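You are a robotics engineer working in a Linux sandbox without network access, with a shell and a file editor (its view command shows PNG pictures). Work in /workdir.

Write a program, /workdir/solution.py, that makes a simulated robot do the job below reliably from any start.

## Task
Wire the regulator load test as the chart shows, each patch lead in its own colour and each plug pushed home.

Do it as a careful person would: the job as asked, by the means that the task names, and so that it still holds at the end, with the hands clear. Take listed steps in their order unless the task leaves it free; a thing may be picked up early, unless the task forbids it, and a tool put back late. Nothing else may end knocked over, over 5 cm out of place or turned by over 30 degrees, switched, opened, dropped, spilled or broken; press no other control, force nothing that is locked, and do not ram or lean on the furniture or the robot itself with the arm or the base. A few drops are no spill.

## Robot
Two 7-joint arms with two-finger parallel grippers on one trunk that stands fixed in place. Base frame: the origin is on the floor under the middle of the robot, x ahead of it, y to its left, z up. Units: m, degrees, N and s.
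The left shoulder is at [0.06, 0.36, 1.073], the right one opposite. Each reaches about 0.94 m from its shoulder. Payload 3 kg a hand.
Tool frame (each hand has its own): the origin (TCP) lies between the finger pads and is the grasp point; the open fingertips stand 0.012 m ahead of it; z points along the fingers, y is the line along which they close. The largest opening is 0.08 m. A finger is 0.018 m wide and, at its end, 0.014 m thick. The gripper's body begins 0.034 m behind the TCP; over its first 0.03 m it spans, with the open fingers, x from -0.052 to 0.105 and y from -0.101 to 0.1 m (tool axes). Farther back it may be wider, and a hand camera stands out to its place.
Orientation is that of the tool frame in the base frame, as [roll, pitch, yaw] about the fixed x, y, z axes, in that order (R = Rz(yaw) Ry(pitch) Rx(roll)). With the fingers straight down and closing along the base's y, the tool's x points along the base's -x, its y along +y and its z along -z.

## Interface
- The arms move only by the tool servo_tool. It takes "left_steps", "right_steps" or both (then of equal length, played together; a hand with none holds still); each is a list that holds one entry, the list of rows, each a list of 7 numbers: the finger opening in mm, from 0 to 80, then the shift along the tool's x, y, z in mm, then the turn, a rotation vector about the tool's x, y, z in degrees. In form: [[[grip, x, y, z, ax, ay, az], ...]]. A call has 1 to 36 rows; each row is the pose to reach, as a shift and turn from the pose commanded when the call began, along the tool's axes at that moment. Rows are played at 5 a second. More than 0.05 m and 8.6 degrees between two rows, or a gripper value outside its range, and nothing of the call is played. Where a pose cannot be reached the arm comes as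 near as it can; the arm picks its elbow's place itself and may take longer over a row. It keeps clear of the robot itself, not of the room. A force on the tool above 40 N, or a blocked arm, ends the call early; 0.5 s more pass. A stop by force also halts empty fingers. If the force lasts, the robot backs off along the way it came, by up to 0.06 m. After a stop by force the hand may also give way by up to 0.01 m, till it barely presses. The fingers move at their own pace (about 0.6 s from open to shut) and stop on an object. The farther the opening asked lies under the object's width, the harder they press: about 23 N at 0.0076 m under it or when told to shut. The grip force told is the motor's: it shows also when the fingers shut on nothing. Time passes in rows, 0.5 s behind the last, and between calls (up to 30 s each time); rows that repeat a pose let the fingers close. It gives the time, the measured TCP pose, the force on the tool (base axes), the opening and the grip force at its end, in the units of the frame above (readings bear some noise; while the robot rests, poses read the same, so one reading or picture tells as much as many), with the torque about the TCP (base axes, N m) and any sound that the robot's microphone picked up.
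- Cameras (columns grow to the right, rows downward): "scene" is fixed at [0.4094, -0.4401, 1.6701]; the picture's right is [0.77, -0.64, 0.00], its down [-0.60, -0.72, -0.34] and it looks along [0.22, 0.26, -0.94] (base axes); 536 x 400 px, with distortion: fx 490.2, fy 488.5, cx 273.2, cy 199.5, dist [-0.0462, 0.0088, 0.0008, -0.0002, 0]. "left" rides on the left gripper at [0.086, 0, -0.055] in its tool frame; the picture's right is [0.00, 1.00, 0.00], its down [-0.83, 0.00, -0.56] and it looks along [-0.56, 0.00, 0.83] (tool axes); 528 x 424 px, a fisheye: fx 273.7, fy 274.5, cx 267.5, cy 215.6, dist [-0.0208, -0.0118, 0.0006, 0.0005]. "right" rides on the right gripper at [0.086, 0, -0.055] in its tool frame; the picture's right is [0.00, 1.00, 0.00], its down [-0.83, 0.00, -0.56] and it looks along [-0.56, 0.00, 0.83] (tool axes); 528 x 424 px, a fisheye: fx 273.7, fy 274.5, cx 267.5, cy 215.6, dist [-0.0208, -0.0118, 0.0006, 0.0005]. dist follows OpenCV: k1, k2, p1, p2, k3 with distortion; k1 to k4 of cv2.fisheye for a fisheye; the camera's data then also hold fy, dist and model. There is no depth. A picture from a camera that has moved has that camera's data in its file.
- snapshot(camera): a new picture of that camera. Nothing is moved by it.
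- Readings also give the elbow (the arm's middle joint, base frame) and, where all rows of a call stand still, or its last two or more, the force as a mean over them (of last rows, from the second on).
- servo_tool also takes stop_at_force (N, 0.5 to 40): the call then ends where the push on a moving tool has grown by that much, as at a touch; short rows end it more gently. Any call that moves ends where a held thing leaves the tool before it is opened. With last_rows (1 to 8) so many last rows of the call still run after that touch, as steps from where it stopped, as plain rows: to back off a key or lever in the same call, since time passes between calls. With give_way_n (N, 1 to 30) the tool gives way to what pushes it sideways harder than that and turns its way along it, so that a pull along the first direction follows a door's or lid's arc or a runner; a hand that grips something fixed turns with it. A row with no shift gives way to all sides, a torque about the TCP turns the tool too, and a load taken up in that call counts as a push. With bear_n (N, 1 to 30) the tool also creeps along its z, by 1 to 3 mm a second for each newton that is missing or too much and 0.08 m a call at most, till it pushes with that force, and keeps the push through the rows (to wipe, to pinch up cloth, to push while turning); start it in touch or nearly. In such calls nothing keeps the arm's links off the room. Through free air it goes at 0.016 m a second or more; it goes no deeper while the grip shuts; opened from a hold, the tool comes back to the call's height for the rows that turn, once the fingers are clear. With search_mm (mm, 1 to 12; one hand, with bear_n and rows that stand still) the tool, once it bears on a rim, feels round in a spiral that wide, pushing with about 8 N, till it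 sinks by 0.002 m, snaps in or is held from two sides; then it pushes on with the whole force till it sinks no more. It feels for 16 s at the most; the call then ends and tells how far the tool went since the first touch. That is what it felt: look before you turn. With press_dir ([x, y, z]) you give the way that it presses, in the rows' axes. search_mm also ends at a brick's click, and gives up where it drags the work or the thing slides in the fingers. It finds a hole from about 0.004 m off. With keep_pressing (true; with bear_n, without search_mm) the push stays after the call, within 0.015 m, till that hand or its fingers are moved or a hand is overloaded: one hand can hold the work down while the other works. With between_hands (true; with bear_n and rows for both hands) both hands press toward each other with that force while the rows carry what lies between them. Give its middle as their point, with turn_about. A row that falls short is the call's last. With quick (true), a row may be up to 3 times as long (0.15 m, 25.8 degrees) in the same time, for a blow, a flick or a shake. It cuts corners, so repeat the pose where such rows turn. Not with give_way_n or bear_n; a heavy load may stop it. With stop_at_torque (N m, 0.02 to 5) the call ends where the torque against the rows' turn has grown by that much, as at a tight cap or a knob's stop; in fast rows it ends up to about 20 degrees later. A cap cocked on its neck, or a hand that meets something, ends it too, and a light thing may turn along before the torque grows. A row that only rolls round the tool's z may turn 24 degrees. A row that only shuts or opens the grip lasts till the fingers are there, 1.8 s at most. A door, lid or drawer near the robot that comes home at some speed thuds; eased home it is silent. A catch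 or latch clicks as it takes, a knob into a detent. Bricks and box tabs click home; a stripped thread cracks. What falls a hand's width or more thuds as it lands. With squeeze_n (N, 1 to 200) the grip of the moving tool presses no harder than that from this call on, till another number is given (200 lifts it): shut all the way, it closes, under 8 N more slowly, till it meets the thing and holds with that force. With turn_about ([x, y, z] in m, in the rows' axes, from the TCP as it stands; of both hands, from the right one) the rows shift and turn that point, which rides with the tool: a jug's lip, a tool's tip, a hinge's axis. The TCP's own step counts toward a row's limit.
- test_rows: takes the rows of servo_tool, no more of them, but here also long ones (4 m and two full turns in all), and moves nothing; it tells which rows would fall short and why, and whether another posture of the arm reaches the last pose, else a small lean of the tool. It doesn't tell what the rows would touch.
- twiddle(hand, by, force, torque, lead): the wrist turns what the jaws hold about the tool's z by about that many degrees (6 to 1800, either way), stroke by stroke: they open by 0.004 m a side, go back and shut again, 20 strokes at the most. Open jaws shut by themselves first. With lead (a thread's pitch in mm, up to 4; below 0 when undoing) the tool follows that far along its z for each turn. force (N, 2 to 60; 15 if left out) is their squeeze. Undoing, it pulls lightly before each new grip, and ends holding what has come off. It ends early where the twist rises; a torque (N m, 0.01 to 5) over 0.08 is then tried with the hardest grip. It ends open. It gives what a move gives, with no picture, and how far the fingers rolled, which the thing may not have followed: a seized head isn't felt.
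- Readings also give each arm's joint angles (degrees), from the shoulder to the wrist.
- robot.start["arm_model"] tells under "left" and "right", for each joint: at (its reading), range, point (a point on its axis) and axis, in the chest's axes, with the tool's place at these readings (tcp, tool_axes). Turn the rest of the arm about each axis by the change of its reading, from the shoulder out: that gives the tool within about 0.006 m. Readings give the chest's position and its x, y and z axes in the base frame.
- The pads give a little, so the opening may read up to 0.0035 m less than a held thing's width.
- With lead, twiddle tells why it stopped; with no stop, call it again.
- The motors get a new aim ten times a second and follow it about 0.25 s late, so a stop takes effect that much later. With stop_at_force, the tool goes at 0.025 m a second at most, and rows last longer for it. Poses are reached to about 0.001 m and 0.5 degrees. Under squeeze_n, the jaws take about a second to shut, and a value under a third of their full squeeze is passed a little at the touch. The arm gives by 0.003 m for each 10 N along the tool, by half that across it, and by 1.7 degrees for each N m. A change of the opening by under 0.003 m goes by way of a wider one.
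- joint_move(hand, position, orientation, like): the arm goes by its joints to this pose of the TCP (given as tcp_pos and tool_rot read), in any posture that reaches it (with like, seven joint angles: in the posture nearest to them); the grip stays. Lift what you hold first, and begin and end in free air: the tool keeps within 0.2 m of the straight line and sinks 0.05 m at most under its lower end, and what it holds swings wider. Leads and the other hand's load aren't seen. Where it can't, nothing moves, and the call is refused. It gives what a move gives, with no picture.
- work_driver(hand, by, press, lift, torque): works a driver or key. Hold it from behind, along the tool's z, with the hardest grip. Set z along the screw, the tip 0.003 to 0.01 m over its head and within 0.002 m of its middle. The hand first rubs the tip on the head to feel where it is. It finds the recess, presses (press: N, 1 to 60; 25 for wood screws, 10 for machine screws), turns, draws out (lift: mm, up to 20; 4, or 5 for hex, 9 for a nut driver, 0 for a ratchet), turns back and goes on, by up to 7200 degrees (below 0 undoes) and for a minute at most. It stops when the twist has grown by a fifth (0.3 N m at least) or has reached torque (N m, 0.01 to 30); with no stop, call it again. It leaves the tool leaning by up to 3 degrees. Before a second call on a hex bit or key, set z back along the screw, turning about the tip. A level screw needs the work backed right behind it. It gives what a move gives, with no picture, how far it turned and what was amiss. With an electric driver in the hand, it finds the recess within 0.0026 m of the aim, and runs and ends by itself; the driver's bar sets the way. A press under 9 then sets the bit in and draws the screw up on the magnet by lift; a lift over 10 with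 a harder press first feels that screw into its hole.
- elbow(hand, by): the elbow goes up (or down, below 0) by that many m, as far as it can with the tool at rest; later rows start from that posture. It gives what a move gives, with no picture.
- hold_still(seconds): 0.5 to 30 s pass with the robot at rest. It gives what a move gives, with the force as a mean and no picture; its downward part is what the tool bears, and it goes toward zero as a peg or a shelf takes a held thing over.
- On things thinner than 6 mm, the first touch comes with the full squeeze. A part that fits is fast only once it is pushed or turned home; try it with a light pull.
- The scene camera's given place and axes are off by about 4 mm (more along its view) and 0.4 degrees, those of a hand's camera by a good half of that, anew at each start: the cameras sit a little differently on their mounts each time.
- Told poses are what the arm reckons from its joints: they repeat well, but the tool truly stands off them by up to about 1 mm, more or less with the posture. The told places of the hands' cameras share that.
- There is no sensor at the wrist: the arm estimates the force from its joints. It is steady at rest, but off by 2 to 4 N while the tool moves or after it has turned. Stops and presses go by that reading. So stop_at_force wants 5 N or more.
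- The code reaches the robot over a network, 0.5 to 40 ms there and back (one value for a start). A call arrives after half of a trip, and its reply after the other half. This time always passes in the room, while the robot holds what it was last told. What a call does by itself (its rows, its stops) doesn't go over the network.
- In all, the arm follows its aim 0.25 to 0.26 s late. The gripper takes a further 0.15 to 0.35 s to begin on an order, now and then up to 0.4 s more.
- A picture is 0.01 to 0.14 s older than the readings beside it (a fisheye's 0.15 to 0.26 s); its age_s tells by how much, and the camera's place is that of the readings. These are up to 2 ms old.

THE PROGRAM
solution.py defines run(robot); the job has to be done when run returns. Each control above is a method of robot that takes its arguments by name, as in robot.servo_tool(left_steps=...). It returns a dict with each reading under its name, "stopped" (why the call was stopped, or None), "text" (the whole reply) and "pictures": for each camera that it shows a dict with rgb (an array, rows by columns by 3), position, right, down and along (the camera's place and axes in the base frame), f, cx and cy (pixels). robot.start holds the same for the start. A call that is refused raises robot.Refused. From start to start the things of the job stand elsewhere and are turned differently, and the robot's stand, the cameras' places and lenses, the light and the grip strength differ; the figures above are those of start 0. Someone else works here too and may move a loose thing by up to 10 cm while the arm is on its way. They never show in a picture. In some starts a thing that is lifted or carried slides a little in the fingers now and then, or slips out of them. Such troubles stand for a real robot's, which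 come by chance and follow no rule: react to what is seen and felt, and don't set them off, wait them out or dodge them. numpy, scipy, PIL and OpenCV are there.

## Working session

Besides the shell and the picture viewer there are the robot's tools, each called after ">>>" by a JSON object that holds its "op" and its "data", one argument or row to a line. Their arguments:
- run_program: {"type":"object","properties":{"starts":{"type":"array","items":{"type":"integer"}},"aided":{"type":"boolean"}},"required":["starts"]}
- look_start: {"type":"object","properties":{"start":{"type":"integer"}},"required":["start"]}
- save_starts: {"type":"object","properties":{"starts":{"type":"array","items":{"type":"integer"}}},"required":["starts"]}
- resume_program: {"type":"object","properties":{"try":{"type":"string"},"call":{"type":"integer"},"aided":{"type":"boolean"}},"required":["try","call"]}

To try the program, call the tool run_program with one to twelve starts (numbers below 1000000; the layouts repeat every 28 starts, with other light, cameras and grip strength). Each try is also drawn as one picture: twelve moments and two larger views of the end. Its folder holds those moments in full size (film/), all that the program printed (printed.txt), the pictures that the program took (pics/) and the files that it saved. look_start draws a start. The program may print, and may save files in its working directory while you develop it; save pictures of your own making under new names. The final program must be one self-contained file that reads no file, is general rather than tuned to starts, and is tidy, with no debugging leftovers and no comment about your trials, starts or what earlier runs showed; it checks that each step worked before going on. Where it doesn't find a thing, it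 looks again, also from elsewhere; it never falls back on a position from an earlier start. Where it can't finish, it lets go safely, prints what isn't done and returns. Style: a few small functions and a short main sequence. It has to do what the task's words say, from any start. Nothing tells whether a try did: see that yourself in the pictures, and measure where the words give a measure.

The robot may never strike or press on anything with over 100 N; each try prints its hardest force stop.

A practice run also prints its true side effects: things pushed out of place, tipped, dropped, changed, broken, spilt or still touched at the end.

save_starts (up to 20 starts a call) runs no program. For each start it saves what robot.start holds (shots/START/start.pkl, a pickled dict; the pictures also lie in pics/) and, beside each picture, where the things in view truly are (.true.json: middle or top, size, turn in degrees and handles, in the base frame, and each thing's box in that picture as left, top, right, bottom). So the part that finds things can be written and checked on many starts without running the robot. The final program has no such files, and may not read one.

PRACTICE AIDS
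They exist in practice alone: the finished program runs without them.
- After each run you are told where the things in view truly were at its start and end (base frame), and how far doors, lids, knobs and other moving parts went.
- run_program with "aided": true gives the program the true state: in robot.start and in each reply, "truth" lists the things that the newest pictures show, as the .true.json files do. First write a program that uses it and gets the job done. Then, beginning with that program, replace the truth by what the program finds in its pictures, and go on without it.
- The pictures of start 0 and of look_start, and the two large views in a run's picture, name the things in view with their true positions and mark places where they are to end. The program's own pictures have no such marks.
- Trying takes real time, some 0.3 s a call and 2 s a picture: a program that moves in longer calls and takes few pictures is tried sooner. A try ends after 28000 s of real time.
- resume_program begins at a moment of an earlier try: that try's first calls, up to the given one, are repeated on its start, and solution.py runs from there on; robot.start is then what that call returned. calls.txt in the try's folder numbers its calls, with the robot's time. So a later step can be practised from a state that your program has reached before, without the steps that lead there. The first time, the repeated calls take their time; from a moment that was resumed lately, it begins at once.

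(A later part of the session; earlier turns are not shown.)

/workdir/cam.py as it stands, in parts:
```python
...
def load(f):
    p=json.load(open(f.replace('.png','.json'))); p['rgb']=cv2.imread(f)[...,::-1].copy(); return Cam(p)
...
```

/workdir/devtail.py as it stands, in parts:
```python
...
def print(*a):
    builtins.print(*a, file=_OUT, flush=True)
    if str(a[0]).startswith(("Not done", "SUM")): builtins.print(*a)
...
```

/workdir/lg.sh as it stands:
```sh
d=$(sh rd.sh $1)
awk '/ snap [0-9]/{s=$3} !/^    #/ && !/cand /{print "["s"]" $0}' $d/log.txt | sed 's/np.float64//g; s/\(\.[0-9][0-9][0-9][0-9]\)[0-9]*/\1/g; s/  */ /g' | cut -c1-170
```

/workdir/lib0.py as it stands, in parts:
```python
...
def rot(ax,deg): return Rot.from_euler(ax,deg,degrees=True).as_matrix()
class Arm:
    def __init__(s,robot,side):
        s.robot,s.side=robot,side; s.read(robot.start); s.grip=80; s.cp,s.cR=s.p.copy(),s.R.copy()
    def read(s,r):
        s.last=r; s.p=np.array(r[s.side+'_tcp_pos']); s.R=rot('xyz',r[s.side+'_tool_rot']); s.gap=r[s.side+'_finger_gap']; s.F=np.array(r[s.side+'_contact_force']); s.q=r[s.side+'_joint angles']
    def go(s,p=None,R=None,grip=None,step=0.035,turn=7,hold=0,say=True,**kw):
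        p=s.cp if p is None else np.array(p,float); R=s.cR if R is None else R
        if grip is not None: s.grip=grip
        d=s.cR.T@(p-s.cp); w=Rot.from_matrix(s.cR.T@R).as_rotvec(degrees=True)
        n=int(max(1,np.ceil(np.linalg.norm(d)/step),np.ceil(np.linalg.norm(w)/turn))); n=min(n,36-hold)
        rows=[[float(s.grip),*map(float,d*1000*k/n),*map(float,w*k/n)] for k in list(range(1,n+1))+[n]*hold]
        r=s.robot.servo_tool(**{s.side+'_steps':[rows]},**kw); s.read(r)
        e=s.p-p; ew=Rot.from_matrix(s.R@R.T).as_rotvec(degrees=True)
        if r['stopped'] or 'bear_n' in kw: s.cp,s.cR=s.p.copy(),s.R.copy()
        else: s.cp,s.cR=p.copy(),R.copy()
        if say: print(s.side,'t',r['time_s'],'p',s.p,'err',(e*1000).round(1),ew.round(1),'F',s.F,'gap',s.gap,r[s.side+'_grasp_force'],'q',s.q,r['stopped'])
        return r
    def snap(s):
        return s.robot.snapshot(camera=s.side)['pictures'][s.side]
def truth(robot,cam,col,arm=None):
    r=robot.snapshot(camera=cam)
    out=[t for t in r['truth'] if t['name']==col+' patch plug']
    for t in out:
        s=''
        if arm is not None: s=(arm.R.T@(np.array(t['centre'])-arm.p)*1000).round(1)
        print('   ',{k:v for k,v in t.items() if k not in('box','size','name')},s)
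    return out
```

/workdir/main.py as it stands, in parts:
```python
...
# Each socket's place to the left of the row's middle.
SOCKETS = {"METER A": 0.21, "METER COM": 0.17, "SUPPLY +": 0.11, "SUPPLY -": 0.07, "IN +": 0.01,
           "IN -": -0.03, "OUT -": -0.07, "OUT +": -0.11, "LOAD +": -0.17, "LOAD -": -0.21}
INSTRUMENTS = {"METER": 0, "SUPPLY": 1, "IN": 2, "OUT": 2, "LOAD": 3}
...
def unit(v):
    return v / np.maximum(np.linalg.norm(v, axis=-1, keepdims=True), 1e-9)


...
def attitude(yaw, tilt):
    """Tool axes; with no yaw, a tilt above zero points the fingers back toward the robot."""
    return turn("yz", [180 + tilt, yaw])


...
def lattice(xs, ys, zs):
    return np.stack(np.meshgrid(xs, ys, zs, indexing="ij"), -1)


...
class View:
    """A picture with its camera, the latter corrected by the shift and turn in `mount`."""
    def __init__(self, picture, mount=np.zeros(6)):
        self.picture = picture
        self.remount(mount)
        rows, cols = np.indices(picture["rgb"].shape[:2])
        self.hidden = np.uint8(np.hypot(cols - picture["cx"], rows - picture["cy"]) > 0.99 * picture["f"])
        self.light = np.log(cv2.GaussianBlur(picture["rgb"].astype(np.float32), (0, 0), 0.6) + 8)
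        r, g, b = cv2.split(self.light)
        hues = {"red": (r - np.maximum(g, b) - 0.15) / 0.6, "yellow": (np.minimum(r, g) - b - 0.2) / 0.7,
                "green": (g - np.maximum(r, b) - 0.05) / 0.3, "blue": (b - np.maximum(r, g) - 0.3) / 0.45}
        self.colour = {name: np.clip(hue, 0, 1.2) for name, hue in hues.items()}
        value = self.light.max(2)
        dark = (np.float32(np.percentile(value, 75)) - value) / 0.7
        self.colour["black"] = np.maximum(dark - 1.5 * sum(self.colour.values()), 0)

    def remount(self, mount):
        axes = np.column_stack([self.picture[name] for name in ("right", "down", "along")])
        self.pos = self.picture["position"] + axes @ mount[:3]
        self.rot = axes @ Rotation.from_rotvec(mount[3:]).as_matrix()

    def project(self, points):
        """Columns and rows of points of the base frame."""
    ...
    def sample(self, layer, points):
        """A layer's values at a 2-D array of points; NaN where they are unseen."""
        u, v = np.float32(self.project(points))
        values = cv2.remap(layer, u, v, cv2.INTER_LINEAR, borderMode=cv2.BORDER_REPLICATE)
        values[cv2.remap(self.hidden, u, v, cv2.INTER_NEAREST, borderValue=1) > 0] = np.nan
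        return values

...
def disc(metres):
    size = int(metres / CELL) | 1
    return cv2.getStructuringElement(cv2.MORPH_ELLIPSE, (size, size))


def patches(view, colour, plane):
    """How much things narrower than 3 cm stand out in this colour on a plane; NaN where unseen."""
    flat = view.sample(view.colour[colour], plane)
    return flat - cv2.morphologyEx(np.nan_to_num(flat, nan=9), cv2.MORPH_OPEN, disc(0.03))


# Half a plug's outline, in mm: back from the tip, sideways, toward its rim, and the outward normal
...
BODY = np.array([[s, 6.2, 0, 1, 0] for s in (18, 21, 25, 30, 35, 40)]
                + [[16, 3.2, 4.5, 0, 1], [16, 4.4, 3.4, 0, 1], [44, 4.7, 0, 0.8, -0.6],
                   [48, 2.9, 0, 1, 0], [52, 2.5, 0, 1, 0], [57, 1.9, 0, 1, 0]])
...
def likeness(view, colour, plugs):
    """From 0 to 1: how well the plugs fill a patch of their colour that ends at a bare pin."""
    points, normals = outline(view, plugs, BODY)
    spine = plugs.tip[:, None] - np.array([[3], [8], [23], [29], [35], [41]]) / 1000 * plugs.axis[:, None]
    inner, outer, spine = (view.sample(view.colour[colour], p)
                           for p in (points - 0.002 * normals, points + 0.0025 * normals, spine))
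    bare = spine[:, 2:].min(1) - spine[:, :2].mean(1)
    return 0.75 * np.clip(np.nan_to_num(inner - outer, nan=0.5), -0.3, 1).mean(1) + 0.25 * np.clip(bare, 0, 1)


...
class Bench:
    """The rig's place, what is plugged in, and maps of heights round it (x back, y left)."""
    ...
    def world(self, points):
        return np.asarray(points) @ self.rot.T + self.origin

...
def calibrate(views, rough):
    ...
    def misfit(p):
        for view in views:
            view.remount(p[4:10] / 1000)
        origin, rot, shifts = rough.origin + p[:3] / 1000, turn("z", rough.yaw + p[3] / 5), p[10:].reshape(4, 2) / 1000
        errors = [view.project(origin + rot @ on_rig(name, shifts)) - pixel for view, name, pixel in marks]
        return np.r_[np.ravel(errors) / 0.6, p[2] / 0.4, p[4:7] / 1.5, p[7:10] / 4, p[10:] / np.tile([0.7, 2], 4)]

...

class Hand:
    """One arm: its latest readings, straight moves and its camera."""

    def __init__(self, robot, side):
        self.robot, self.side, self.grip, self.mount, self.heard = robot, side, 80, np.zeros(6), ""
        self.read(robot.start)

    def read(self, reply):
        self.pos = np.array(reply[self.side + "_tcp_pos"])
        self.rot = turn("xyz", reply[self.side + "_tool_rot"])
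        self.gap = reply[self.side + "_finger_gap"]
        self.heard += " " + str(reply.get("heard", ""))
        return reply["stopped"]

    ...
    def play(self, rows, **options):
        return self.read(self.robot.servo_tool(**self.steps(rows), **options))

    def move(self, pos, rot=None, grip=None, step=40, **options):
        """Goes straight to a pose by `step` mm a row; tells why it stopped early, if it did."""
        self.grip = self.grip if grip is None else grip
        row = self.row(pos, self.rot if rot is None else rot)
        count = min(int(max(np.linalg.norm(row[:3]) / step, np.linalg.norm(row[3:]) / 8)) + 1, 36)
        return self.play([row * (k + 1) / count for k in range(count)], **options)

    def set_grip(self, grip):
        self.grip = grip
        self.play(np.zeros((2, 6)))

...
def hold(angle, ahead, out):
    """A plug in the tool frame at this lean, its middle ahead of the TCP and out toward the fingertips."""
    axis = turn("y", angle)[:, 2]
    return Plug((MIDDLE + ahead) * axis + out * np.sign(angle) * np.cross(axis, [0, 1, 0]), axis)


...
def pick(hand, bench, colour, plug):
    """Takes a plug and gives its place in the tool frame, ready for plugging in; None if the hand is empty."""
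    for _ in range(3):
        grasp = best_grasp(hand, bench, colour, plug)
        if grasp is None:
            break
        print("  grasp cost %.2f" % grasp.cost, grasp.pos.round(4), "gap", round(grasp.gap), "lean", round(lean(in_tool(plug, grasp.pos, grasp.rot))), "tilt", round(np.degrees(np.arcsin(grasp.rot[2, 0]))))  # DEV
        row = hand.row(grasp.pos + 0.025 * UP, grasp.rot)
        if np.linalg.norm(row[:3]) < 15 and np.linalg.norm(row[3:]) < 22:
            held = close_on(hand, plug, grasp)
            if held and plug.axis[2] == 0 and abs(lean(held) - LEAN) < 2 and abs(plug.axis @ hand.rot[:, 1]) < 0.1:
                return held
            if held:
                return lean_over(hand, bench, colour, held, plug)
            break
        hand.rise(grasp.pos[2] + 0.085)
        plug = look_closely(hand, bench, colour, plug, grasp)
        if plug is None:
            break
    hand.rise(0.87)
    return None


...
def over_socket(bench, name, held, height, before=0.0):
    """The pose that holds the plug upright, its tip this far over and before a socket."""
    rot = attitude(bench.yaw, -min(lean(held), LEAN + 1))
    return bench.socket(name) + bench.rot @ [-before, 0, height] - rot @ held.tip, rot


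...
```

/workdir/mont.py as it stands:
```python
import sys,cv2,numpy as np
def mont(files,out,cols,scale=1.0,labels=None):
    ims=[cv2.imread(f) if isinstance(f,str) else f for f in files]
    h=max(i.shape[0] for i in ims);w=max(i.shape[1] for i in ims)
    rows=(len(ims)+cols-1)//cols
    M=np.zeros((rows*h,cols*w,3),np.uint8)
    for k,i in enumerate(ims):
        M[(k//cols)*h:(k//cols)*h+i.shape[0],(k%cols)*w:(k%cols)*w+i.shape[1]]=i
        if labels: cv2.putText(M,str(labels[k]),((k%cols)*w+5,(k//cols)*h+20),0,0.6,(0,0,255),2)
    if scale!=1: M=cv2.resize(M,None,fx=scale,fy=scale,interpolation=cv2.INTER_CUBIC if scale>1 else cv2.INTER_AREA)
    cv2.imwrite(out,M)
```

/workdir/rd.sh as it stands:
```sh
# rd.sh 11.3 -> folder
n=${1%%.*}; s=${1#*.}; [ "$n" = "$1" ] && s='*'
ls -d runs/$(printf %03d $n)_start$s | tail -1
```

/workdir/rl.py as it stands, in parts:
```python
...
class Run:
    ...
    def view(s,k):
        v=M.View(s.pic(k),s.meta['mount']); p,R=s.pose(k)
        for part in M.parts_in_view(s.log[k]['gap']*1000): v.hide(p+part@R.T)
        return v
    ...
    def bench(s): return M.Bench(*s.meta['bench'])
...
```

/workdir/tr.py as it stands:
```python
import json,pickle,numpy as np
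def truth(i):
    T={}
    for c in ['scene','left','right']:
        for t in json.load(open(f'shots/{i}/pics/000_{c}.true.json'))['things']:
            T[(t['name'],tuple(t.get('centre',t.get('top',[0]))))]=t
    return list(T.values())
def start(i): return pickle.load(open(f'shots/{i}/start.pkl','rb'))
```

View /workdir/runs/011_start1/film.png

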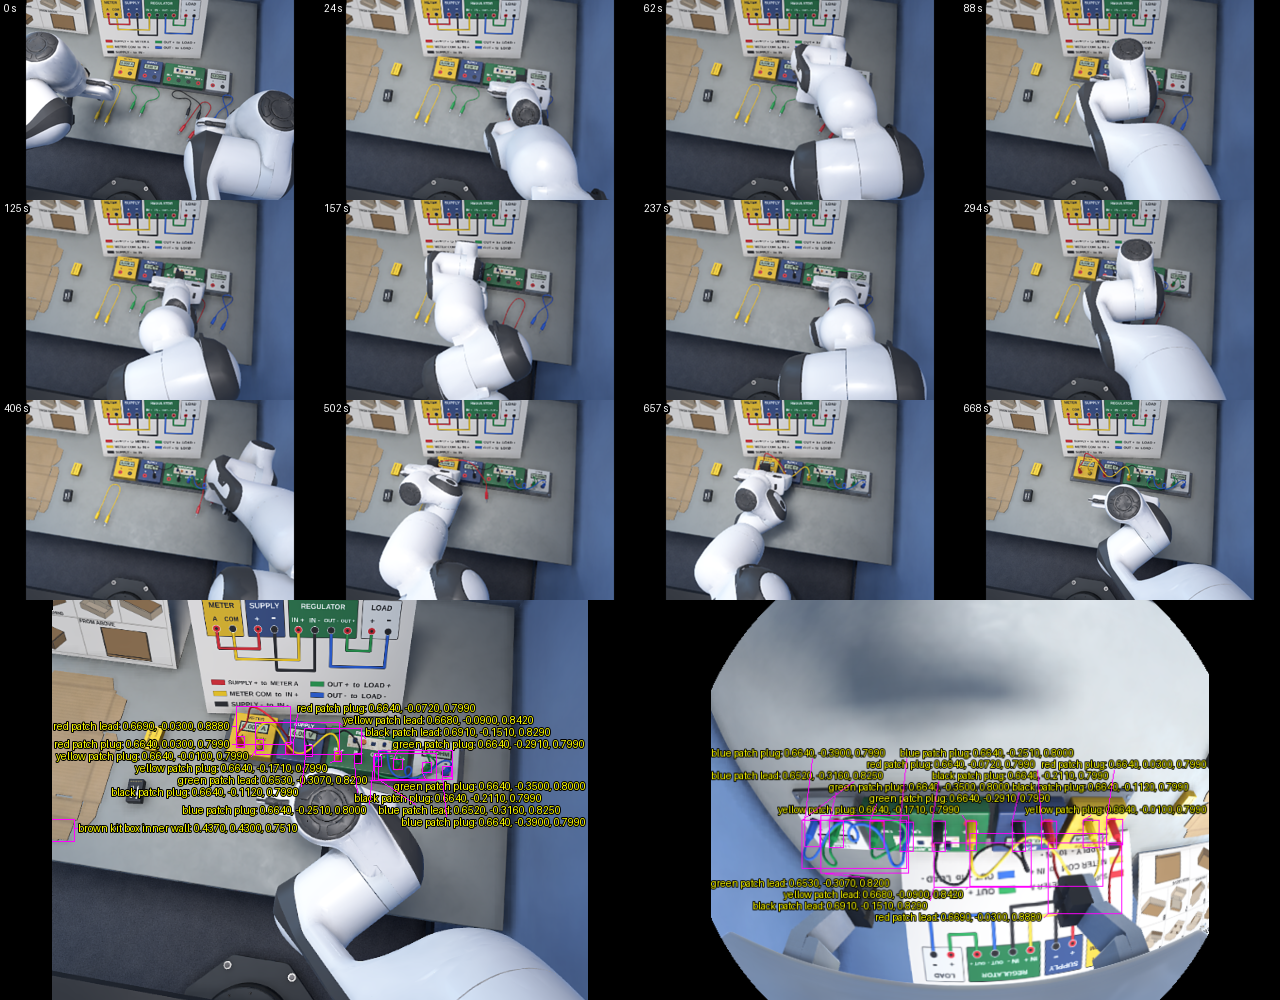

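```bash
cd /workdir && sh lg.sh 11.1 | grep -v "TRUE far\|TRUE held\| close [a-z]* \[\|held fit\|depth\|ranked" | cut -c1-100 | awk '{printf "%s; ", $0} /==/{print ""}' | sed 's/TRUE //g; s/grasp cost//g'; python3 rl.py 11.1 0,49,52,53,56,57 3 1
```

```text
[6]calib 16 [5.5, 0.3, 0.0, -4.3, -0.8, -1.9, -0.8, -1.5, 1.0, -1.5, 0.1, 0.9, -0.0, -1.2, -0.1, -0.; [8]  0.43 [ 0.5494 -0.2667 0.7658] gap 22 lean 51 tilt 40; [10] close black err [-0.4 1.4 0. ] pitch 0.0 true 0 yaw -10.6 true -11; [10]  0.45 [ 0.5493 -0.2666 0.7656] gap 22 lean 50 tilt 40; [10] lay [ 0.524 -0.237 0.768] [-180. -40. -180.]; [11] prior black err [-0.3 0.5 0.3] pitch 89.7 true 89 yaw -72.1 true 0; [11] pushed 15.5 snap [ 0.6643 -0.1108 0.7725]; [12]== black SUPPLY - True; 
[14]  0.63 [ 0.5726 -0.2931 0.7677] gap 22 lean 72 tilt 20; [16] close black err [-1.2 2.6 0. ] pitch 0.0 true 0 yaw 95.6 true -85; [16]  0.60 [ 0.5715 -0.2931 0.7675] gap 22 lean 70 tilt 20; [16] lay [ 0.52 -0.225 0.768] [-180. -20. -150.]; [17] prior black err [-0.1 0.8 4.1] pitch 89.7 true 90 yaw -45.0 true 148; [17] pushed 15.6 snap [ 0.6646 -0.2097 0.7724]; [18]== black IN - True; 
[20]  0.20 [ 0.5307 -0.0838 0.765 ] gap 22 lean 50 tilt 40; [22] close green err [-0.2 1.3 0. ] pitch 0.0 true 0 yaw -13.1 true -14; [22]  0.20 [ 0.5294 -0.084 0.7656] gap 22 lean 50 tilt 40; [22] lay [ 0.511 -0.081 0.765] [-180. -40. -180.]; [23] prior green err [-0.4 0.9 0.5] pitch 88.5 true 89 yaw 0.2 true 0; [23] searched 10.5; [23] pushed 10.6 [ 0.6646 -0.3492 0.7774]; [23] pushed 15.3 snap [ 0.6638 -0.3492 0.7727]; [24]== green LOAD + True; 
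[26]  1.60 [ 0.6067 -0.2726 0.775 ] gap 27 lean 71 tilt -10; [28] close green err [0.2 1.1 1. ] pitch 29.2 true 29 yaw -36.9 true -27; [28]  1.59 [ 0.6069 -0.2725 0.7756] gap 26 lean 70 tilt -10; [28] lay [ 0.485 -0.333 0.767] [-180. -20. -180.]; [29] prior green err [-0.9 0.5 2.4] pitch 85.8 true 90 yaw -4.9 true 0; [29] searched 9.8; [29] pushed 15.3 snap [ 0.661 -0.2899 0.7727]; [30]== green OUT + True; 
[32]  0.01 [ 0.5296 -0.372 0.7646] gap 22 lean 40 tilt 50; [34] close blue err [0.5 1.1 0. ] pitch 0.0 true 0 yaw -23.7 true -23; [34]  0.00 [ 0.5289 -0.3717 0.7646] gap 22 lean 40 tilt 50; [35] prior blue err [-0.2 1.1 -0.2] pitch 89.7 true 89 yaw -142.3 true -3; [35] pushed 15.6 snap [ 0.6642 -0.2503 0.7724]; [36]== blue OUT - True; 
[38]  0.79 [ 0.5624 -0.3088 0.7674] gap 22 lean 79 tilt 10; [40] close blue err [ 0.9 2.2 -0.2] pitch 4.7 true 3 yaw 13.3 true 18; [40]  0.57 [ 0.5629 -0.3081 0.7682] gap 22 lean 65 tilt 20; [40] lay [ 0.486 -0.333 0.767] [ 180. -25. -165.]; [41] prior blue err [-0.4 0.7 0.4] pitch 82.4 true 84 yaw 4.7 true 44; [42] prior blue err [-0.7 1. 0.9] pitch 82.7 true 85 yaw 7.0 true 45; [43] prior blue err [-0.1 0.3 0.1] pitch 83.2 true 85 yaw 7.7 true 45; [43] lay [ 0.489 -0.332 0.765] [ 180. -48. -165.]; [43]== blue LOAD - False; 
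[45]  0.00 [ 0.5159 -0.3153 0.7646] gap 22 lean 40 tilt 50; [47] close blue err [-0.4 1.1 0. ] pitch 0.0 true 0 yaw -19.3 true -20; [47]  0.00 [ 0.5162 -0.3142 0.7646] gap 22 lean 40 tilt 50; [48] prior blue err [ 1. 0.6 -1.1] pitch 89.9 true 90 yaw -37.5 true 44; [48] searched 8.5; [48] pushed 15.8 snap [ 0.6658 -0.3892 0.7722]; [49]== blue LOAD - True; 
[51]  0.09 [ 0.5614 -0.3044 0.7695] gap 22 lean 45 tilt 30; [53] close red err [-0. 1.3 -0.9] pitch 14.6 true 16 yaw -8.8 true -13; [53]  0.11 [ 0.5608 -0.3043 0.7686] gap 22 lean 45 tilt 30; [53] lay [ 0.512 -0.321 0.766] [-180. -44. -180.]; [53]== red METER A False; 
[55]  0.17 [ 0.5209 -0.18 0.7659] gap 22 lean 48 tilt 40; [57] close red err [0.3 0.7 0.1] pitch 8.2 true 10 yaw -39.8 true 49; [57]  0.04 [ 0.5185 -0.1778 0.7677] gap 22 lean 42 tilt 40; [57] lay [ 0.512 -0.177 0.765] [-180. -48. -180.]; [57]== red METER A False; 
[59]  0.01 [ 0.4805 -0.2788 0.7647] gap 22 lean 40 tilt 50; [61] close red err [-0.2 2.7 0. ] pitch 0.0 true 0 yaw 50.4 true 51; [61]  0.00 [ 0.4792 -0.2789 0.7646] gap 22 lean 40 tilt 50; [62] prior red err [-0.1 0.6 0.9] pitch 89.7 true 88 yaw 14.4 true 41; [62] searched 10.5; [62] pushed 16.2 snap [0.6647 0.0313 0.7718]; [63]== red METER A True; 
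[65]  0.42 [ 0.6007 -0.172 0.7721] gap 22 lean 61 tilt 10; [67] close red err [ 0.6 2.3 -0.4] pitch 25.9 true 25 yaw 11.0 true -2; [67]  0.48 [ 0.5965 -0.1699 0.7743] gap 22 lean 64 tilt 0; [67] lay [ 0.521 -0.116 0.767] [-180. -26. -150.]; [68] prior red err [0.3 1.3 1.9] pitch 87.8 true 85 yaw -1.8 true -44; [68] searched 9.2; [68] pushed 15.1 snap [ 0.6646 -0.0709 0.7729]; [69]== red SUPPLY + True; 
[71]  0.01 [0.4719 0.0483 0.7646] gap 22 lean 41 tilt 50; [73] close yellow err [-0.6 1.3 0. ] pitch 0.0 true 0 yaw -10.2 true -10; [73]  0.00 [0.4713 0.0481 0.7646] gap 22 lean 40 tilt 50; [74] prior yellow err [-0.1 1. 0.2] pitch 89.7 true 89 yaw -142.7 true 0; [74] pushed 16.0 snap [ 0.6645 -0.1698 0.772 ]; [75]== yellow IN + True; 
[77]  0.38 [ 0.5633 -0.0789 0.7689] gap 22 lean 59 tilt 20; [79] close yellow err [-0.2 1. 0.1] pitch 12.9 true 15 yaw -30.6 true 223; [79]  0.34 [ 0.563 -0.0793 0.7702] gap 22 lean 57 tilt 20; [79] lay [ 0.51 -0.094 0.767] [180. -33. 165.]; [80] prior yellow err [-0.4 1. -0.5] pitch 89.8 true 89 yaw 0.2 true -90; [80] searched 9.8; [80] pushed 15.4 snap [ 0.6641 -0.0088 0.7726]; [81]== yellow METER COM True; 
[83]SUM cpu 44 calls 555 pics 84; runs/011_start1 84 84
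```

View /workdir/v/a.png

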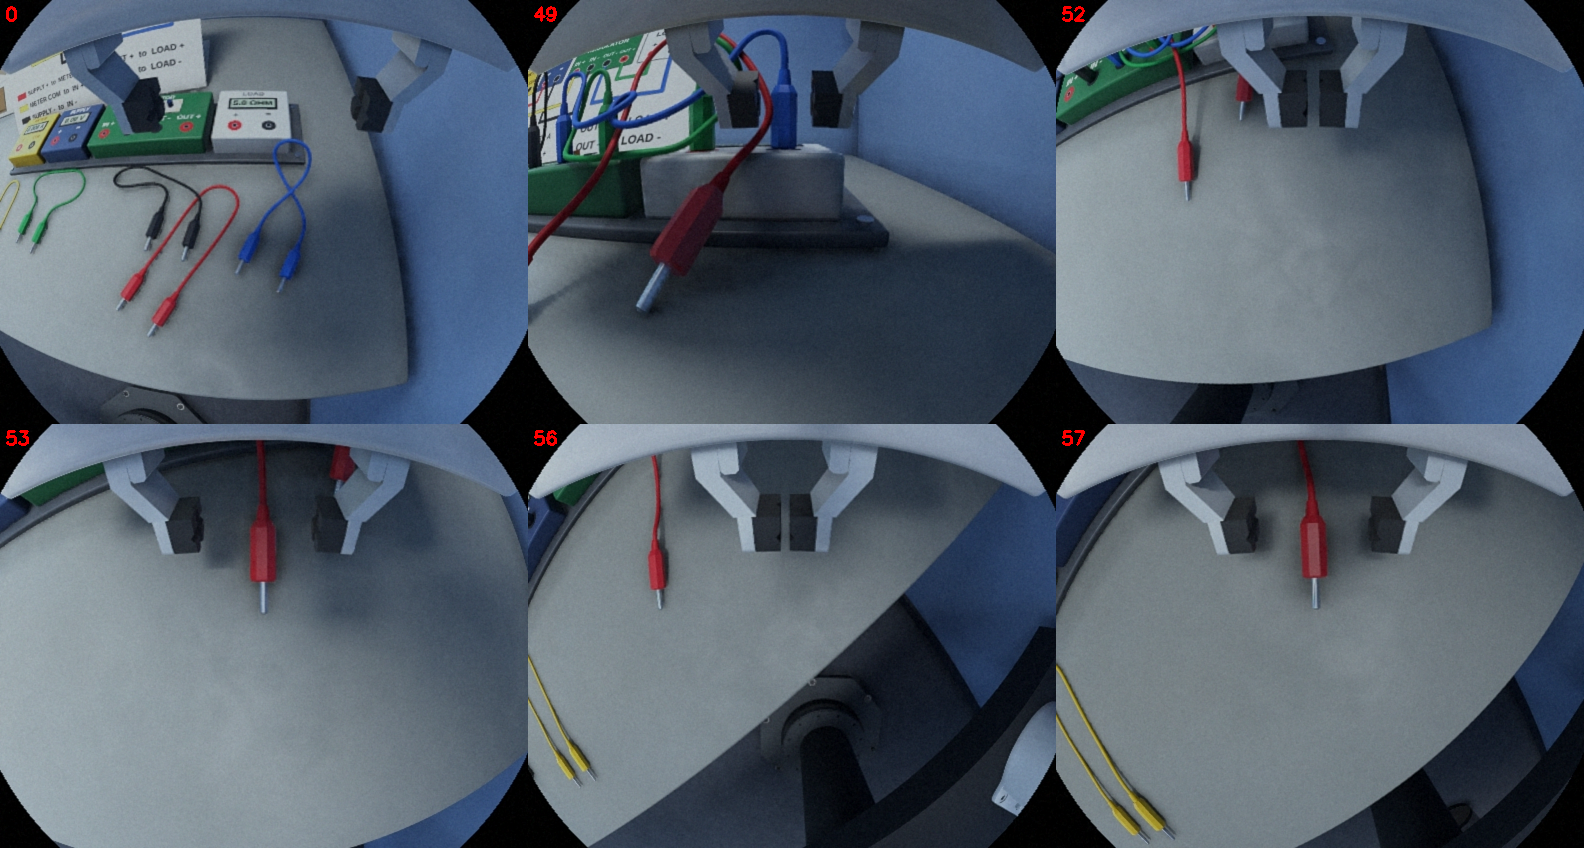

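```bash
cd /workdir && cat > t5.py <<'E'
import main as M, numpy as np, cv2, json
from tr import *
np.set_printoptions(suppress=True,precision=2,linewidth=200)
D={c:[] for c in M.CHART}; T=[]; Z={c:[] for c in M.CHART}
for i in range(28):
    S=start(i)
    for t in truth(i):
        if 'patch lead' in t['name']: Z[t['name'].split()[0]].append(round((t['centre'][2]-0.75)*1000))
    for cam in ('left','right'):
        v=M.View(S['pictures'][cam]); rgb=S['pictures'][cam]['rgb'].astype(np.float32)
        for t in json.load(open(f'shots/{i}/pics/000_{cam}.true.json'))['things']:
            if 'patch plug' not in t['name']: continue
            c=np.array(t['centre'])
            if np.linalg.norm(c-v.pos)>0.42: continue
            col=t['name'].split()[0]
            P=c+M.lattice(np.arange(-4,5)*.001,np.arange(-4,5)*.001,0.)[:,:,0]
            a=v.sample(rgb,P).reshape(-1,3); w=v.sample(v.colour[col],P).ravel()
            bg=np.nanmedian(v.sample(rgb,c+M.lattice(np.arange(-4,5)*.008,np.arange(-4,5)*.008,0.)[:,:,0]).reshape(-1,3),0)
            if np.isnan(w).any() or v.project(c)[1]>290: continue
            D[col].append(np.r_[np.median(a[np.argsort(-w)[:30]],0),bg,i,cam=='left'])
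for c,d in D.items():
    d=np.array(d); L=np.log(d[:,:3]+8)-np.log(d[:,3:6]+8); r,g,b=L.T
    h={'red':r-np.maximum(g,b),'yellow':np.minimum(r,g)-b,'green':g-np.maximum(r,b),'blue':b-np.maximum(r,g),'black':-L.max(1)}[c]
    print(c,len(d),'hue vs table pct',np.percentile(h,[0,5,25,50,75,100]),'weakest',d[np.argsort(h)[1]].round(),'strongest',d[np.argmax(h)].round())
bg=np.vstack([np.array(d)[:,3:6] for d in D.values()]); L=np.log(bg+8)
print('table g',np.percentile(bg[:,1],[0,5,50,95,100]),'r-g',np.percentile(L[:,0]-L[:,1],[0,5,50,95,100]),'b-g',np.percentile(L[:,2]-L[:,1],[0,5,50,95,100]))
for c in Z: print(c,Z[c])
E
python3 t5.py 2>/dev/null
```

```text
black 31 hue vs table pct [0.77 0.82 0.87 0.91 1.02 1.36] weakest [ 48.  46.  52. 147. 132. 128.   4.   1.] strongest [ 41.  42.  43. 211. 207. 191.   7.   0.]
green 37 hue vs table pct [0.38 0.41 0.44 0.47 0.48 0.5 ] weakest [ 54. 165. 100. 154. 158. 147.  25.   1.] strongest [ 63. 200. 120. 180. 184. 187.  12.   1.]
blue 26 hue vs table pct [0.48 0.53 0.59 0.63 0.68 0.73] weakest [ 84. 149. 254. 193. 196. 193.  27.   0.] strongest [ 43.  92. 192. 161. 159. 152.   7.   0.]
red 30 hue vs table pct [0.81 0.85 0.96 1.03 1.06 1.12] weakest [242.  86. 102. 230. 228. 229.   3.   0.] strongest [234.  52.  66. 197. 195. 185.  22.   0.]
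yellow 46 hue vs table pct [0.68 0.69 0.86 0.96 1.08 1.22] weakest [252. 232. 103. 178. 170. 155.  24.   1.] strongest [235. 211.  57. 150. 160. 161.  11.   1.]
table g [ 93.46 117.94 167.02 207.34 228.  ] r-g [-0.11 -0.08 -0.02  0.05  0.1 ] b-g [-0.13 -0.08 -0.01  0.08  0.1 ]
black [7, 5, 3, 8, 9, 4, 3, 3, 3, 3, 4, 3, 3, 3, 3, 3, 11, 3, 3, 3, 3, 3, 7, 4, 20, 3, 3, 3]
green [3, 3, 5, 3, 3, 7, 3, 4, 3, 3, 5, 3, 5, 3, 3, 3, 3, 3, 3, 9, 3, 9, 3, 3, 3, 28, 3, 3]
blue [9, 17, 3, 3, 3, 3, 3, 3, 3, 4, 24, 10, 5, 3, 32, 3, 3, 3, 3, 3, 3, 3, 17, 16, 3, 3, 3, 3]
red [3, 3, 3, 3, 3, 4, 3, 3, 6, 3, 3, 3, 3, 11, 3, 11, 3, 26, 3, 3, 4, 3, 3, 3, 3, 3, 8, 4]
yellow [17, 3, 3, 3, 3, 6, 3, 3, 3, 3, 3, 3, 4, 3, 3, 6, 3, 3, 7, 3, 13, 9, 3, 3, 3, 3, 9, 3]
```

```bash
cd /workdir && python3 - <<'E'
s=open('main.py').read()
s=s.replace('''        r, g, b = cv2.split(self.light)
        hues = {"red": (r - np.maximum(g, b) - 0.15) / 0.6, "yellow": (np.minimum(r, g) - b - 0.2) / 0.7,
                "green": (g - np.maximum(r, b) - 0.05) / 0.3, "blue": (b - np.maximum(r, g) - 0.3) / 0.45}
        self.colour = {name: np.clip(hue, 0, 1.2) for name, hue in hues.items()}
        value = self.light.max(2)
        dark = (np.float32(np.percentile(value, 75)) - value) / 0.7
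''','''        value = self.light.max(2)
        tint = (value - self.light.min(2)) + (value < np.median(value))
        grey = np.median(self.light[tint <= max(0.25, np.percentile(tint, 5))], 0)
        r, g, b = cv2.split(self.light - grey)
        hues = {"red": (r - np.maximum(g, b) - 0.15) / 0.55, "yellow": (np.minimum(r, g) - b - 0.15) / 0.45,
                "green": (g - np.maximum(r, b) - 0.05) / 0.28, "blue": (b - np.maximum(r, g) - 0.18) / 0.32}
        self.colour = {name: np.clip(hue, 0, 2) for name, hue in hues.items()}
        dark = (grey.max() - value) / 0.7
''')
s=s.replace('''    return 0.75 * np.clip(np.nan_to_num(inner - outer, nan=0.5), -0.3, 1).mean(1) + 0.25 * np.clip(bare, 0, 1)
''','''    full = np.clip(spine[:, 2:].max(1) - np.fmin.reduce(outer, 1), 0.8, None)[:, None] * 0.8
    edges = np.clip(np.nan_to_num((inner - outer) / full, nan=0.5), -0.3, 1).reshape(-1, 2, len(BODY))
    return 0.5 * edges.mean((1, 2)) + 0.25 * edges.min(1).mean(1) + 0.25 * np.clip(bare / full[:, 0], 0, 1)
''')
s=s.replace('''    flat = view.sample(view.colour[colour], plane)
    return flat - cv2.morphologyEx(np.nan_to_num(flat, nan=9), cv2.MORPH_OPEN, disc(0.03))
''','''    flat = view.sample(view.colour[colour], plane)
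    flat -= cv2.morphologyEx(np.nan_to_num(flat, nan=9), cv2.MORPH_OPEN, disc(0.03))
    return flat / np.maximum(cv2.dilate(np.nan_to_num(flat), disc(0.008)), 0.8)
''')
s=s.replace('''"SUPPLY +": 0.11, "SUPPLY -": 0.07, "IN +": 0.01,
           "IN -": -0.03, "OUT -": -0.07, "OUT +": -0.11,''','''"SUPPLY +": 0.108, "SUPPLY -": 0.068, "IN +": 0.009,
           "IN -": -0.031, "OUT -": -0.071, "OUT +": -0.111,''')
s=s.replace("np.tile([0.7, 2], 4)","0.7")
s=s.replace('''class Hand:''','''class Arm:
    """The arm's kinematics, for choosing postures that keep it off the wall on its right."""

    REST = np.array([20, 30, 0, 120, -8, 30, 0])
    PULL = np.array([0, 0, 0.01, 0, 0.015, 0, 0.001])

    def __init__(self, model, chest):
        self.at, self.range, self.axes = (np.array(model[name]) for name in ("at", "range", "axis"))
        self.points, self.tcp = np.add(model["point"], chest), np.add(model["tcp"], chest)
        self.tool, self.wall = np.transpose(model["tool_axes"]), -np.inf

    def chain(self, angles):
        """The tool's pose and the joints' places."""
        rot, shift, joints = np.eye(3), np.zeros(3), []
        turns = Rotation.from_rotvec(unit(self.axes) * (angles - self.at)[:, None], degrees=True)
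        for point, step in zip(self.points, turns.as_matrix()):
            joints.append(shift + rot @ point)
            rot = rot @ step
            shift = joints[-1] - rot @ point
        return shift + rot @ self.tcp, rot @ self.tool, np.array(joints)

    def posture(self, pos, rot):
        """The joint angles for a pose with the elbow up and the wrist unflipped, or None."""
        def misfit(angles):
            tcp, axes, joints = self.chain(angles)
            near_wall = np.maximum(self.wall + np.array([0.22, 0.12]) - joints[[3, 5], 1], 0)
            return np.r_[1000 * (tcp - pos), 200 * (axes - rot).ravel(), 100 * near_wall,
                         self.PULL * (angles - self.REST)]

        fit = least_squares(misfit, self.REST, bounds=(self.range + [1, -1]).T, max_nfev=40)
        return fit.x if np.abs(fit.fun).max() < 1 else None


class Hand:''')
s=s.replace('''        self.read(robot.start)
''','''        self.arm = Arm(robot.start["arm_model"][side], robot.start["chest position"])
        self.read(robot.start)
''')
open('main.py','w').write(s)
E
cat > t6.py <<'E'
import main as M, numpy as np, time
from tr import *
np.set_printoptions(suppress=True,precision=3,linewidth=200)
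S=start(0); A=M.Arm(S['arm_model']['right'],S['chest position'])
held=M.hold(40,0.005,0.0086); t=time.time(); n=0
for X in (0.664,0.764):
  for Y in (-0.18,-0.28):
    b=M.Bench(X,Y,0); A.wall=Y-0.4
    for name in ('METER A','IN -','LOAD -'):
        out=[]
        for h in (0.02,-0.016):
            q=A.posture(*M.over_socket(b,name,held,h)); n+=1
            out.append(None if q is None else (q.round().astype(int).tolist(),round(float(A.chain(q)[2][3,1]),2)))
        print(X,Y,name,out)
print((time.time()-t)/n)
for X,Y in ((0.664,-0.18),(0.764,-0.28)):
  b=M.Bench(X,Y,0); A.wall=Y-0.4
  for x,y in ((-0.06,-0.22),(-0.06,0.2),(-0.18,-0.22),(-0.18,0.25)):
    print(X,Y,x,y,' '.join('%d:'%tilt+''.join('#' if A.posture(b.world([x,y,0.77]),M.attitude(yaw,tilt)) is not None else '.' for yaw in range(-120,181,20)) for tilt in (-40,-30,-20,0,20,50)))
E
python3 t6.py
cat > e2.py <<'E'
def _run(robot):
    Hand(robot, "left").move(np.array([0.38, 0.5, 1.1]), attitude(0, 0))
    hand = Hand(robot, "right"); bench = Bench(0.664, -0.18, 0); hand.arm.wall = -0.58
    held = hold(40, 0.005, 0.0086)
    def say(tag):
        r = _P.last; print("SUM", tag, r["time_s"], r["right_tcp_pos"], r["right_tool_rot"][1], [round(x) for x in r["right_joint angles"]], r["right_elbow"][1], r["stopped"])
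    def travel(pos, rot):
        q = hand.arm.posture(pos, rot)
        r = robot.joint_move(hand="right", position=pos.tolist(), orientation=Rotation.from_matrix(rot).as_euler("xyz", degrees=True).tolist(), like=q.tolist()); hand.read(r)
        say(str(q.round().astype(int)) + str(((hand.pos - pos) * 1000).round(1)))
        return r
    hand.set_grip(12)
    for name in ("LOAD -", "OUT +", "METER A"):
        r = travel(bench.world([-0.17, SOCKETS[name], 0.84]), attitude(0, 50))
        travel(bench.world([-0.13, SOCKETS[name], 0.85]), attitude(0, -10))
        travel(*over_socket(bench, name, held, 0.015))
        for h in (0.005, 0.003): hand.move(*over_socket(bench, name, held, h), step=5)
        hand.move(*over_socket(bench, name, held, -0.009), step=2.5, stop_at_force=9); say("in")
        hand.play(np.zeros((30, 6))); say("wait")
        hand.move(*over_socket(bench, name, held, -0.019), step=2.5, stop_at_force=19); say("push")
        hand.move(hand.pos + bench.rot @ [-0.03, 0, 0.02], attitude(0, -30), step=12); say("back")
    print(r["text"])
E
cat main.py devtail.py e2.py > solution.py
```

```text
0.664 -0.18 METER A [([69, 48, -39, 109, -20, 1, 68], -0.12), ([70, 54, -39, 108, -8, -2, 61], -0.1)]
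0.664 -0.18 IN - [([44, 36, -28, 133, 0, -23, 26], -0.22), ([42, 42, -26, 131, 1, -26, 27], -0.21)]
0.664 -0.18 LOAD - [([4, 32, -11, 136, -17, -28, 15], -0.36), ([3, 38, -10, 134, -14, -32, 12], -0.36)]
0.664 -0.28 METER A [([66, 44, -40, 122, -4, -11, 47], -0.14), ([65, 49, -38, 120, -3, -13, 49], -0.13)]
0.664 -0.28 IN - [([18, 32, -13, 136, -2, -27, 12], -0.31), ([17, 38, -12, 134, -2, -31, 12], -0.3)]
0.664 -0.28 LOAD - [([-28, 33, 9, 133, -21, -25, 1], -0.46), ([-24, 39, 6, 130, -21, -28, 1], -0.46)]
0.764 -0.18 METER A [([53, 56, -29, 88, -12, 9, 54], -0.14), ([53, 61, -29, 85, -11, 7, 56], -0.14)]
0.764 -0.18 IN - [([32, 43, -21, 113, -6, -12, 27], -0.24), ([31, 49, -21, 110, -5, -15, 27], -0.24)]
0.764 -0.18 LOAD - [([5, 42, -18, 110, -52, -19, 51], -0.36), ([4, 47, -14, 111, -35, -21, 35], -0.36)]
0.764 -0.28 METER A [([49, 50, -30, 101, -9, -2, 44], -0.17), ([48, 55, -29, 99, -8, -4, 46], -0.16)]
0.764 -0.28 IN - [([12, 40, -10, 116, -6, -16, 14], -0.32), ([12, 46, -10, 114, -6, -19, 14], -0.31)]
0.764 -0.28 LOAD - [([-26, 42, 13, 113, -16, -13, -2], -0.46), ([-23, 47, 7, 110, -26, -16, 8], -0.46)]
0.02337266008059184
0.664 -0.18 -0.06 -0.22 -40:#####.......#### -30:#######....##### -20:######...####### 0:################ 20:###############. 50:....#########...
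0.664 -0.18 -0.06 0.2 -40:..############## -30:.############### -20:.############### 0:.############### 20:################ 50:..####.....####.
0.664 -0.18 -0.18 -0.22 -40:####........#### -30:#####......##### -20:#######....##### 0:################ 20:..###########... 50:....########....
0.664 -0.18 -0.18 0.25 -40:..######.####### -30:..############## -20:.############### 0:.############### 20:################ 50:..#############.
0.764 -0.28 -0.06 -0.22 -40:#######......#.. -30:################ -20:################ 0:################ 20:################ 50:........#####...
0.764 -0.28 -0.06 0.2 -40:.#############.. -30:.##############. -20:.############### 0:################ 20:################ 50:####.......####.
0.764 -0.28 -0.18 -0.22 -40:#####.....#.#### -30:#######..####### -20:################ 0:################ 20:################ 50:....########....
0.764 -0.28 -0.18 0.25 -40:.############### -30:.############### -20:.############### 0:################ 20:################ 50:..#####..#####..
```

>>> {"op": "run_program", "data": {
  "starts": [1],
  "aided": true
}}

```text
start 1: the program ran to its end; ended at 64 s after 30 calls; force stops 0; side effects: none; picture: runs/012_start1/film.png
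truly, at the start (base frame, m): yellow patch lead middle [0.562, 0.053, 0.753]; yellow patch plug middle [0.472, 0.091, 0.756], turned -100.0 degrees; yellow patch plug middle [0.465, 0.048, 0.756], turned -100.0 degrees; green patch lead middle [0.603, -0.082, 0.753]; green patch plug middle [0.535, -0.041, 0.756], turned -104.0 degrees; green patch plug middle [0.524, -0.084, 0.756], turned -104.0 degrees; black patch lead middle [0.604, -0.253, 0.755]; black patch plug middle [0.544, -0.267, 0.756], turned -101.0 degrees; black patch plug middle [0.535, -0.31, 0.756], turned -101.0 degrees; red patch lead middle [0.546, -0.316, 0.753]; red patch plug middle [0.474, -0.251, 0.756], turned -119.0 degrees; red patch plug middle [0.452, -0.29, 0.756], turned -119.0 degrees; blue patch lead middle [0.592, -0.413, 0.767]; blue patch plug middle [0.522, -0.37, 0.756], turned -113.0 degrees; blue patch plug middle [0.505, -0.411, 0.756], turned -113.0 degrees; logic analyser middle [0.54, 0.23, 0.758], turned 7.0 degrees
truly, at the end (base frame, m): yellow patch lead middle [0.562, 0.053, 0.753]; yellow patch plug middle [0.472, 0.091, 0.756], turned -100.0 degrees; yellow patch plug middle [0.465, 0.048, 0.756], turned -100.0 degrees; green patch lead middle [0.603, -0.082, 0.753]; green patch plug middle [0.535, -0.041, 0.756], turned -104.0 degrees; green patch plug middle [0.524, -0.084, 0.756], turned -104.0 degrees; black patch lead middle [0.604, -0.253, 0.755]; black patch plug middle [0.544, -0.267, 0.756], turned -101.0 degrees; black patch plug middle [0.535, -0.31, 0.756], turned -101.0 degrees; red patch lead middle [0.546, -0.316, 0.753]; red patch plug middle [0.474, -0.251, 0.756], turned -119.0 degrees; red patch plug middle [0.452, -0.29, 0.756],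 turned -119.0 degrees; blue patch lead middle [0.591, -0.413, 0.767]; blue patch plug middle [0.522, -0.37, 0.756], turned -114.0 degrees; blue patch plug middle [0.505, -0.41, 0.756], turned -113.0 degrees; fuse pack middle [0.66, 0.225, 0.758], turned -4.0 degrees
truly, parts that move: brown kit box inner wall turns from 90 (shut) to 0 (open) degrees: 0 at the start, 0 to 0 on the way, 0 at the end
SUM [  2  32  -5 110   0  87  -4][ 0.   0.  -0.1] 7.1 [0.494, -0.39, 0.8399] -50.1 [1, 32, -4, 110, -1, 87, -3] -0.362 None
SUM [  3  11  -6 149   8  11 -10][-0.1  0.  -0.5] 9.6 [0.5339, -0.39, 0.8495] 10.1 [1, 11, -4, 149, 6, 11, -9] -0.363 None
SUM [  4  32 -11 136 -17 -29  14][ 0.3  0.5 -0.3] 11.3 [0.6557, -0.3895, 0.8367] 40.1 [3, 32, -9, 136, -14, -29, 12] -0.3619 None
SUM in 14.6 [0.6554, -0.3898, 0.8123] 39.7 [2, 36, -9, 134, -14, -31, 12] -0.3629 None
SUM wait 21.2 [0.6554, -0.39, 0.8125] 39.6 [2, 36, -9, 134, -15, -31, 12] -0.363 None
SUM push 22.5 [0.6556, -0.39, 0.8037] 40.2 [3, 38, -9, 134, -13, -32, 12] -0.36 None
SUM back 23.8 [0.6258, -0.3896, 0.8238] 30.2 [-2, 28, -6, 139, -19, -18, 14] -0.374 None
SUM [ -2  33   9 110   1  87   7][0.  0.4 0. ] 27.0 [0.494, -0.2906, 0.84] -49.9 [-1, 33, 8, 110, 1, 87, 7] -0.3523 None
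SUM [  7  11   1 148  -7  11  15][-0.1  0.3 -0.5] 29.6 [0.5339, -0.2907, 0.8495] 10.0 [6, 11, 2, 148, -9, 11, 16] -0.3439 None
SUM [ 23  33 -16 136  -1 -27  14][-0.4 -0.2  0.1] 31.2 [0.655, -0.2912, 0.8371] 40.0 [23, 33, -16, 136, -1, -27, 14] -0.288 None
SUM in 34.6 [0.6554, -0.2909, 0.8129] 39.6 [22, 37, -14, 134, -2, -29, 14] -0.2861 None
SUM wait 41.1 [0.6553, -0.291, 0.8128] 39.5 [22, 37, -14, 134, -2, -29, 14] -0.2861 None
SUM push 42.5 [0.6555, -0.2907, 0.8035] 40.0 [22, 39, -14, 133, -1, -30, 15] -0.2822 None
SUM back 43.8 [0.6253, -0.2913, 0.8232] 30.1 [22, 29, -14, 139, -3, -16, 14] -0.297 None
SUM [15 53 25 80  9 92 35][0.2 0.4 0.2] 47.1 [0.4942, 0.0304, 0.8402] -49.9 [15, 53, 25, 80, 8, 92, 35] -0.25 None
SUM [ 44  27  -4 119 -10  27  49][-0.2 -0.1 -0.4] 49.4 [0.5338, 0.0299, 0.8496] 9.9 [44, 27, -4, 119, -10, 27, 49] -0.2129 None
SUM [ 71  50 -40 110  -9   0  59][ 0.2 -0.1 -0.4] 51.2 [0.6556, 0.0299, 0.8366] 39.7 [71, 50, -40, 109, -9, 0, 59] -0.11 None
SUM in 54.4 [0.6554, 0.0306, 0.8134] 39.8 [70, 53, -39, 108, -8, -1, 60] -0.1029 None
SUM wait 61.0 [0.6554, 0.0306, 0.8134] 39.8 [70, 53, -39, 108, -8, -1, 60] -0.1029 None
SUM push 62.5 [0.6551, 0.0295, 0.8033] 39.8 [70, 55, -39, 108, -7, -2, 60] -0.0989 None
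SUM back 63.8 [0.6253, 0.0291, 0.8221] 30.2 [64, 44, -30, 112, -9, 7, 54] -0.1362 None
SUM cpu 0 calls 30 pics 1
```

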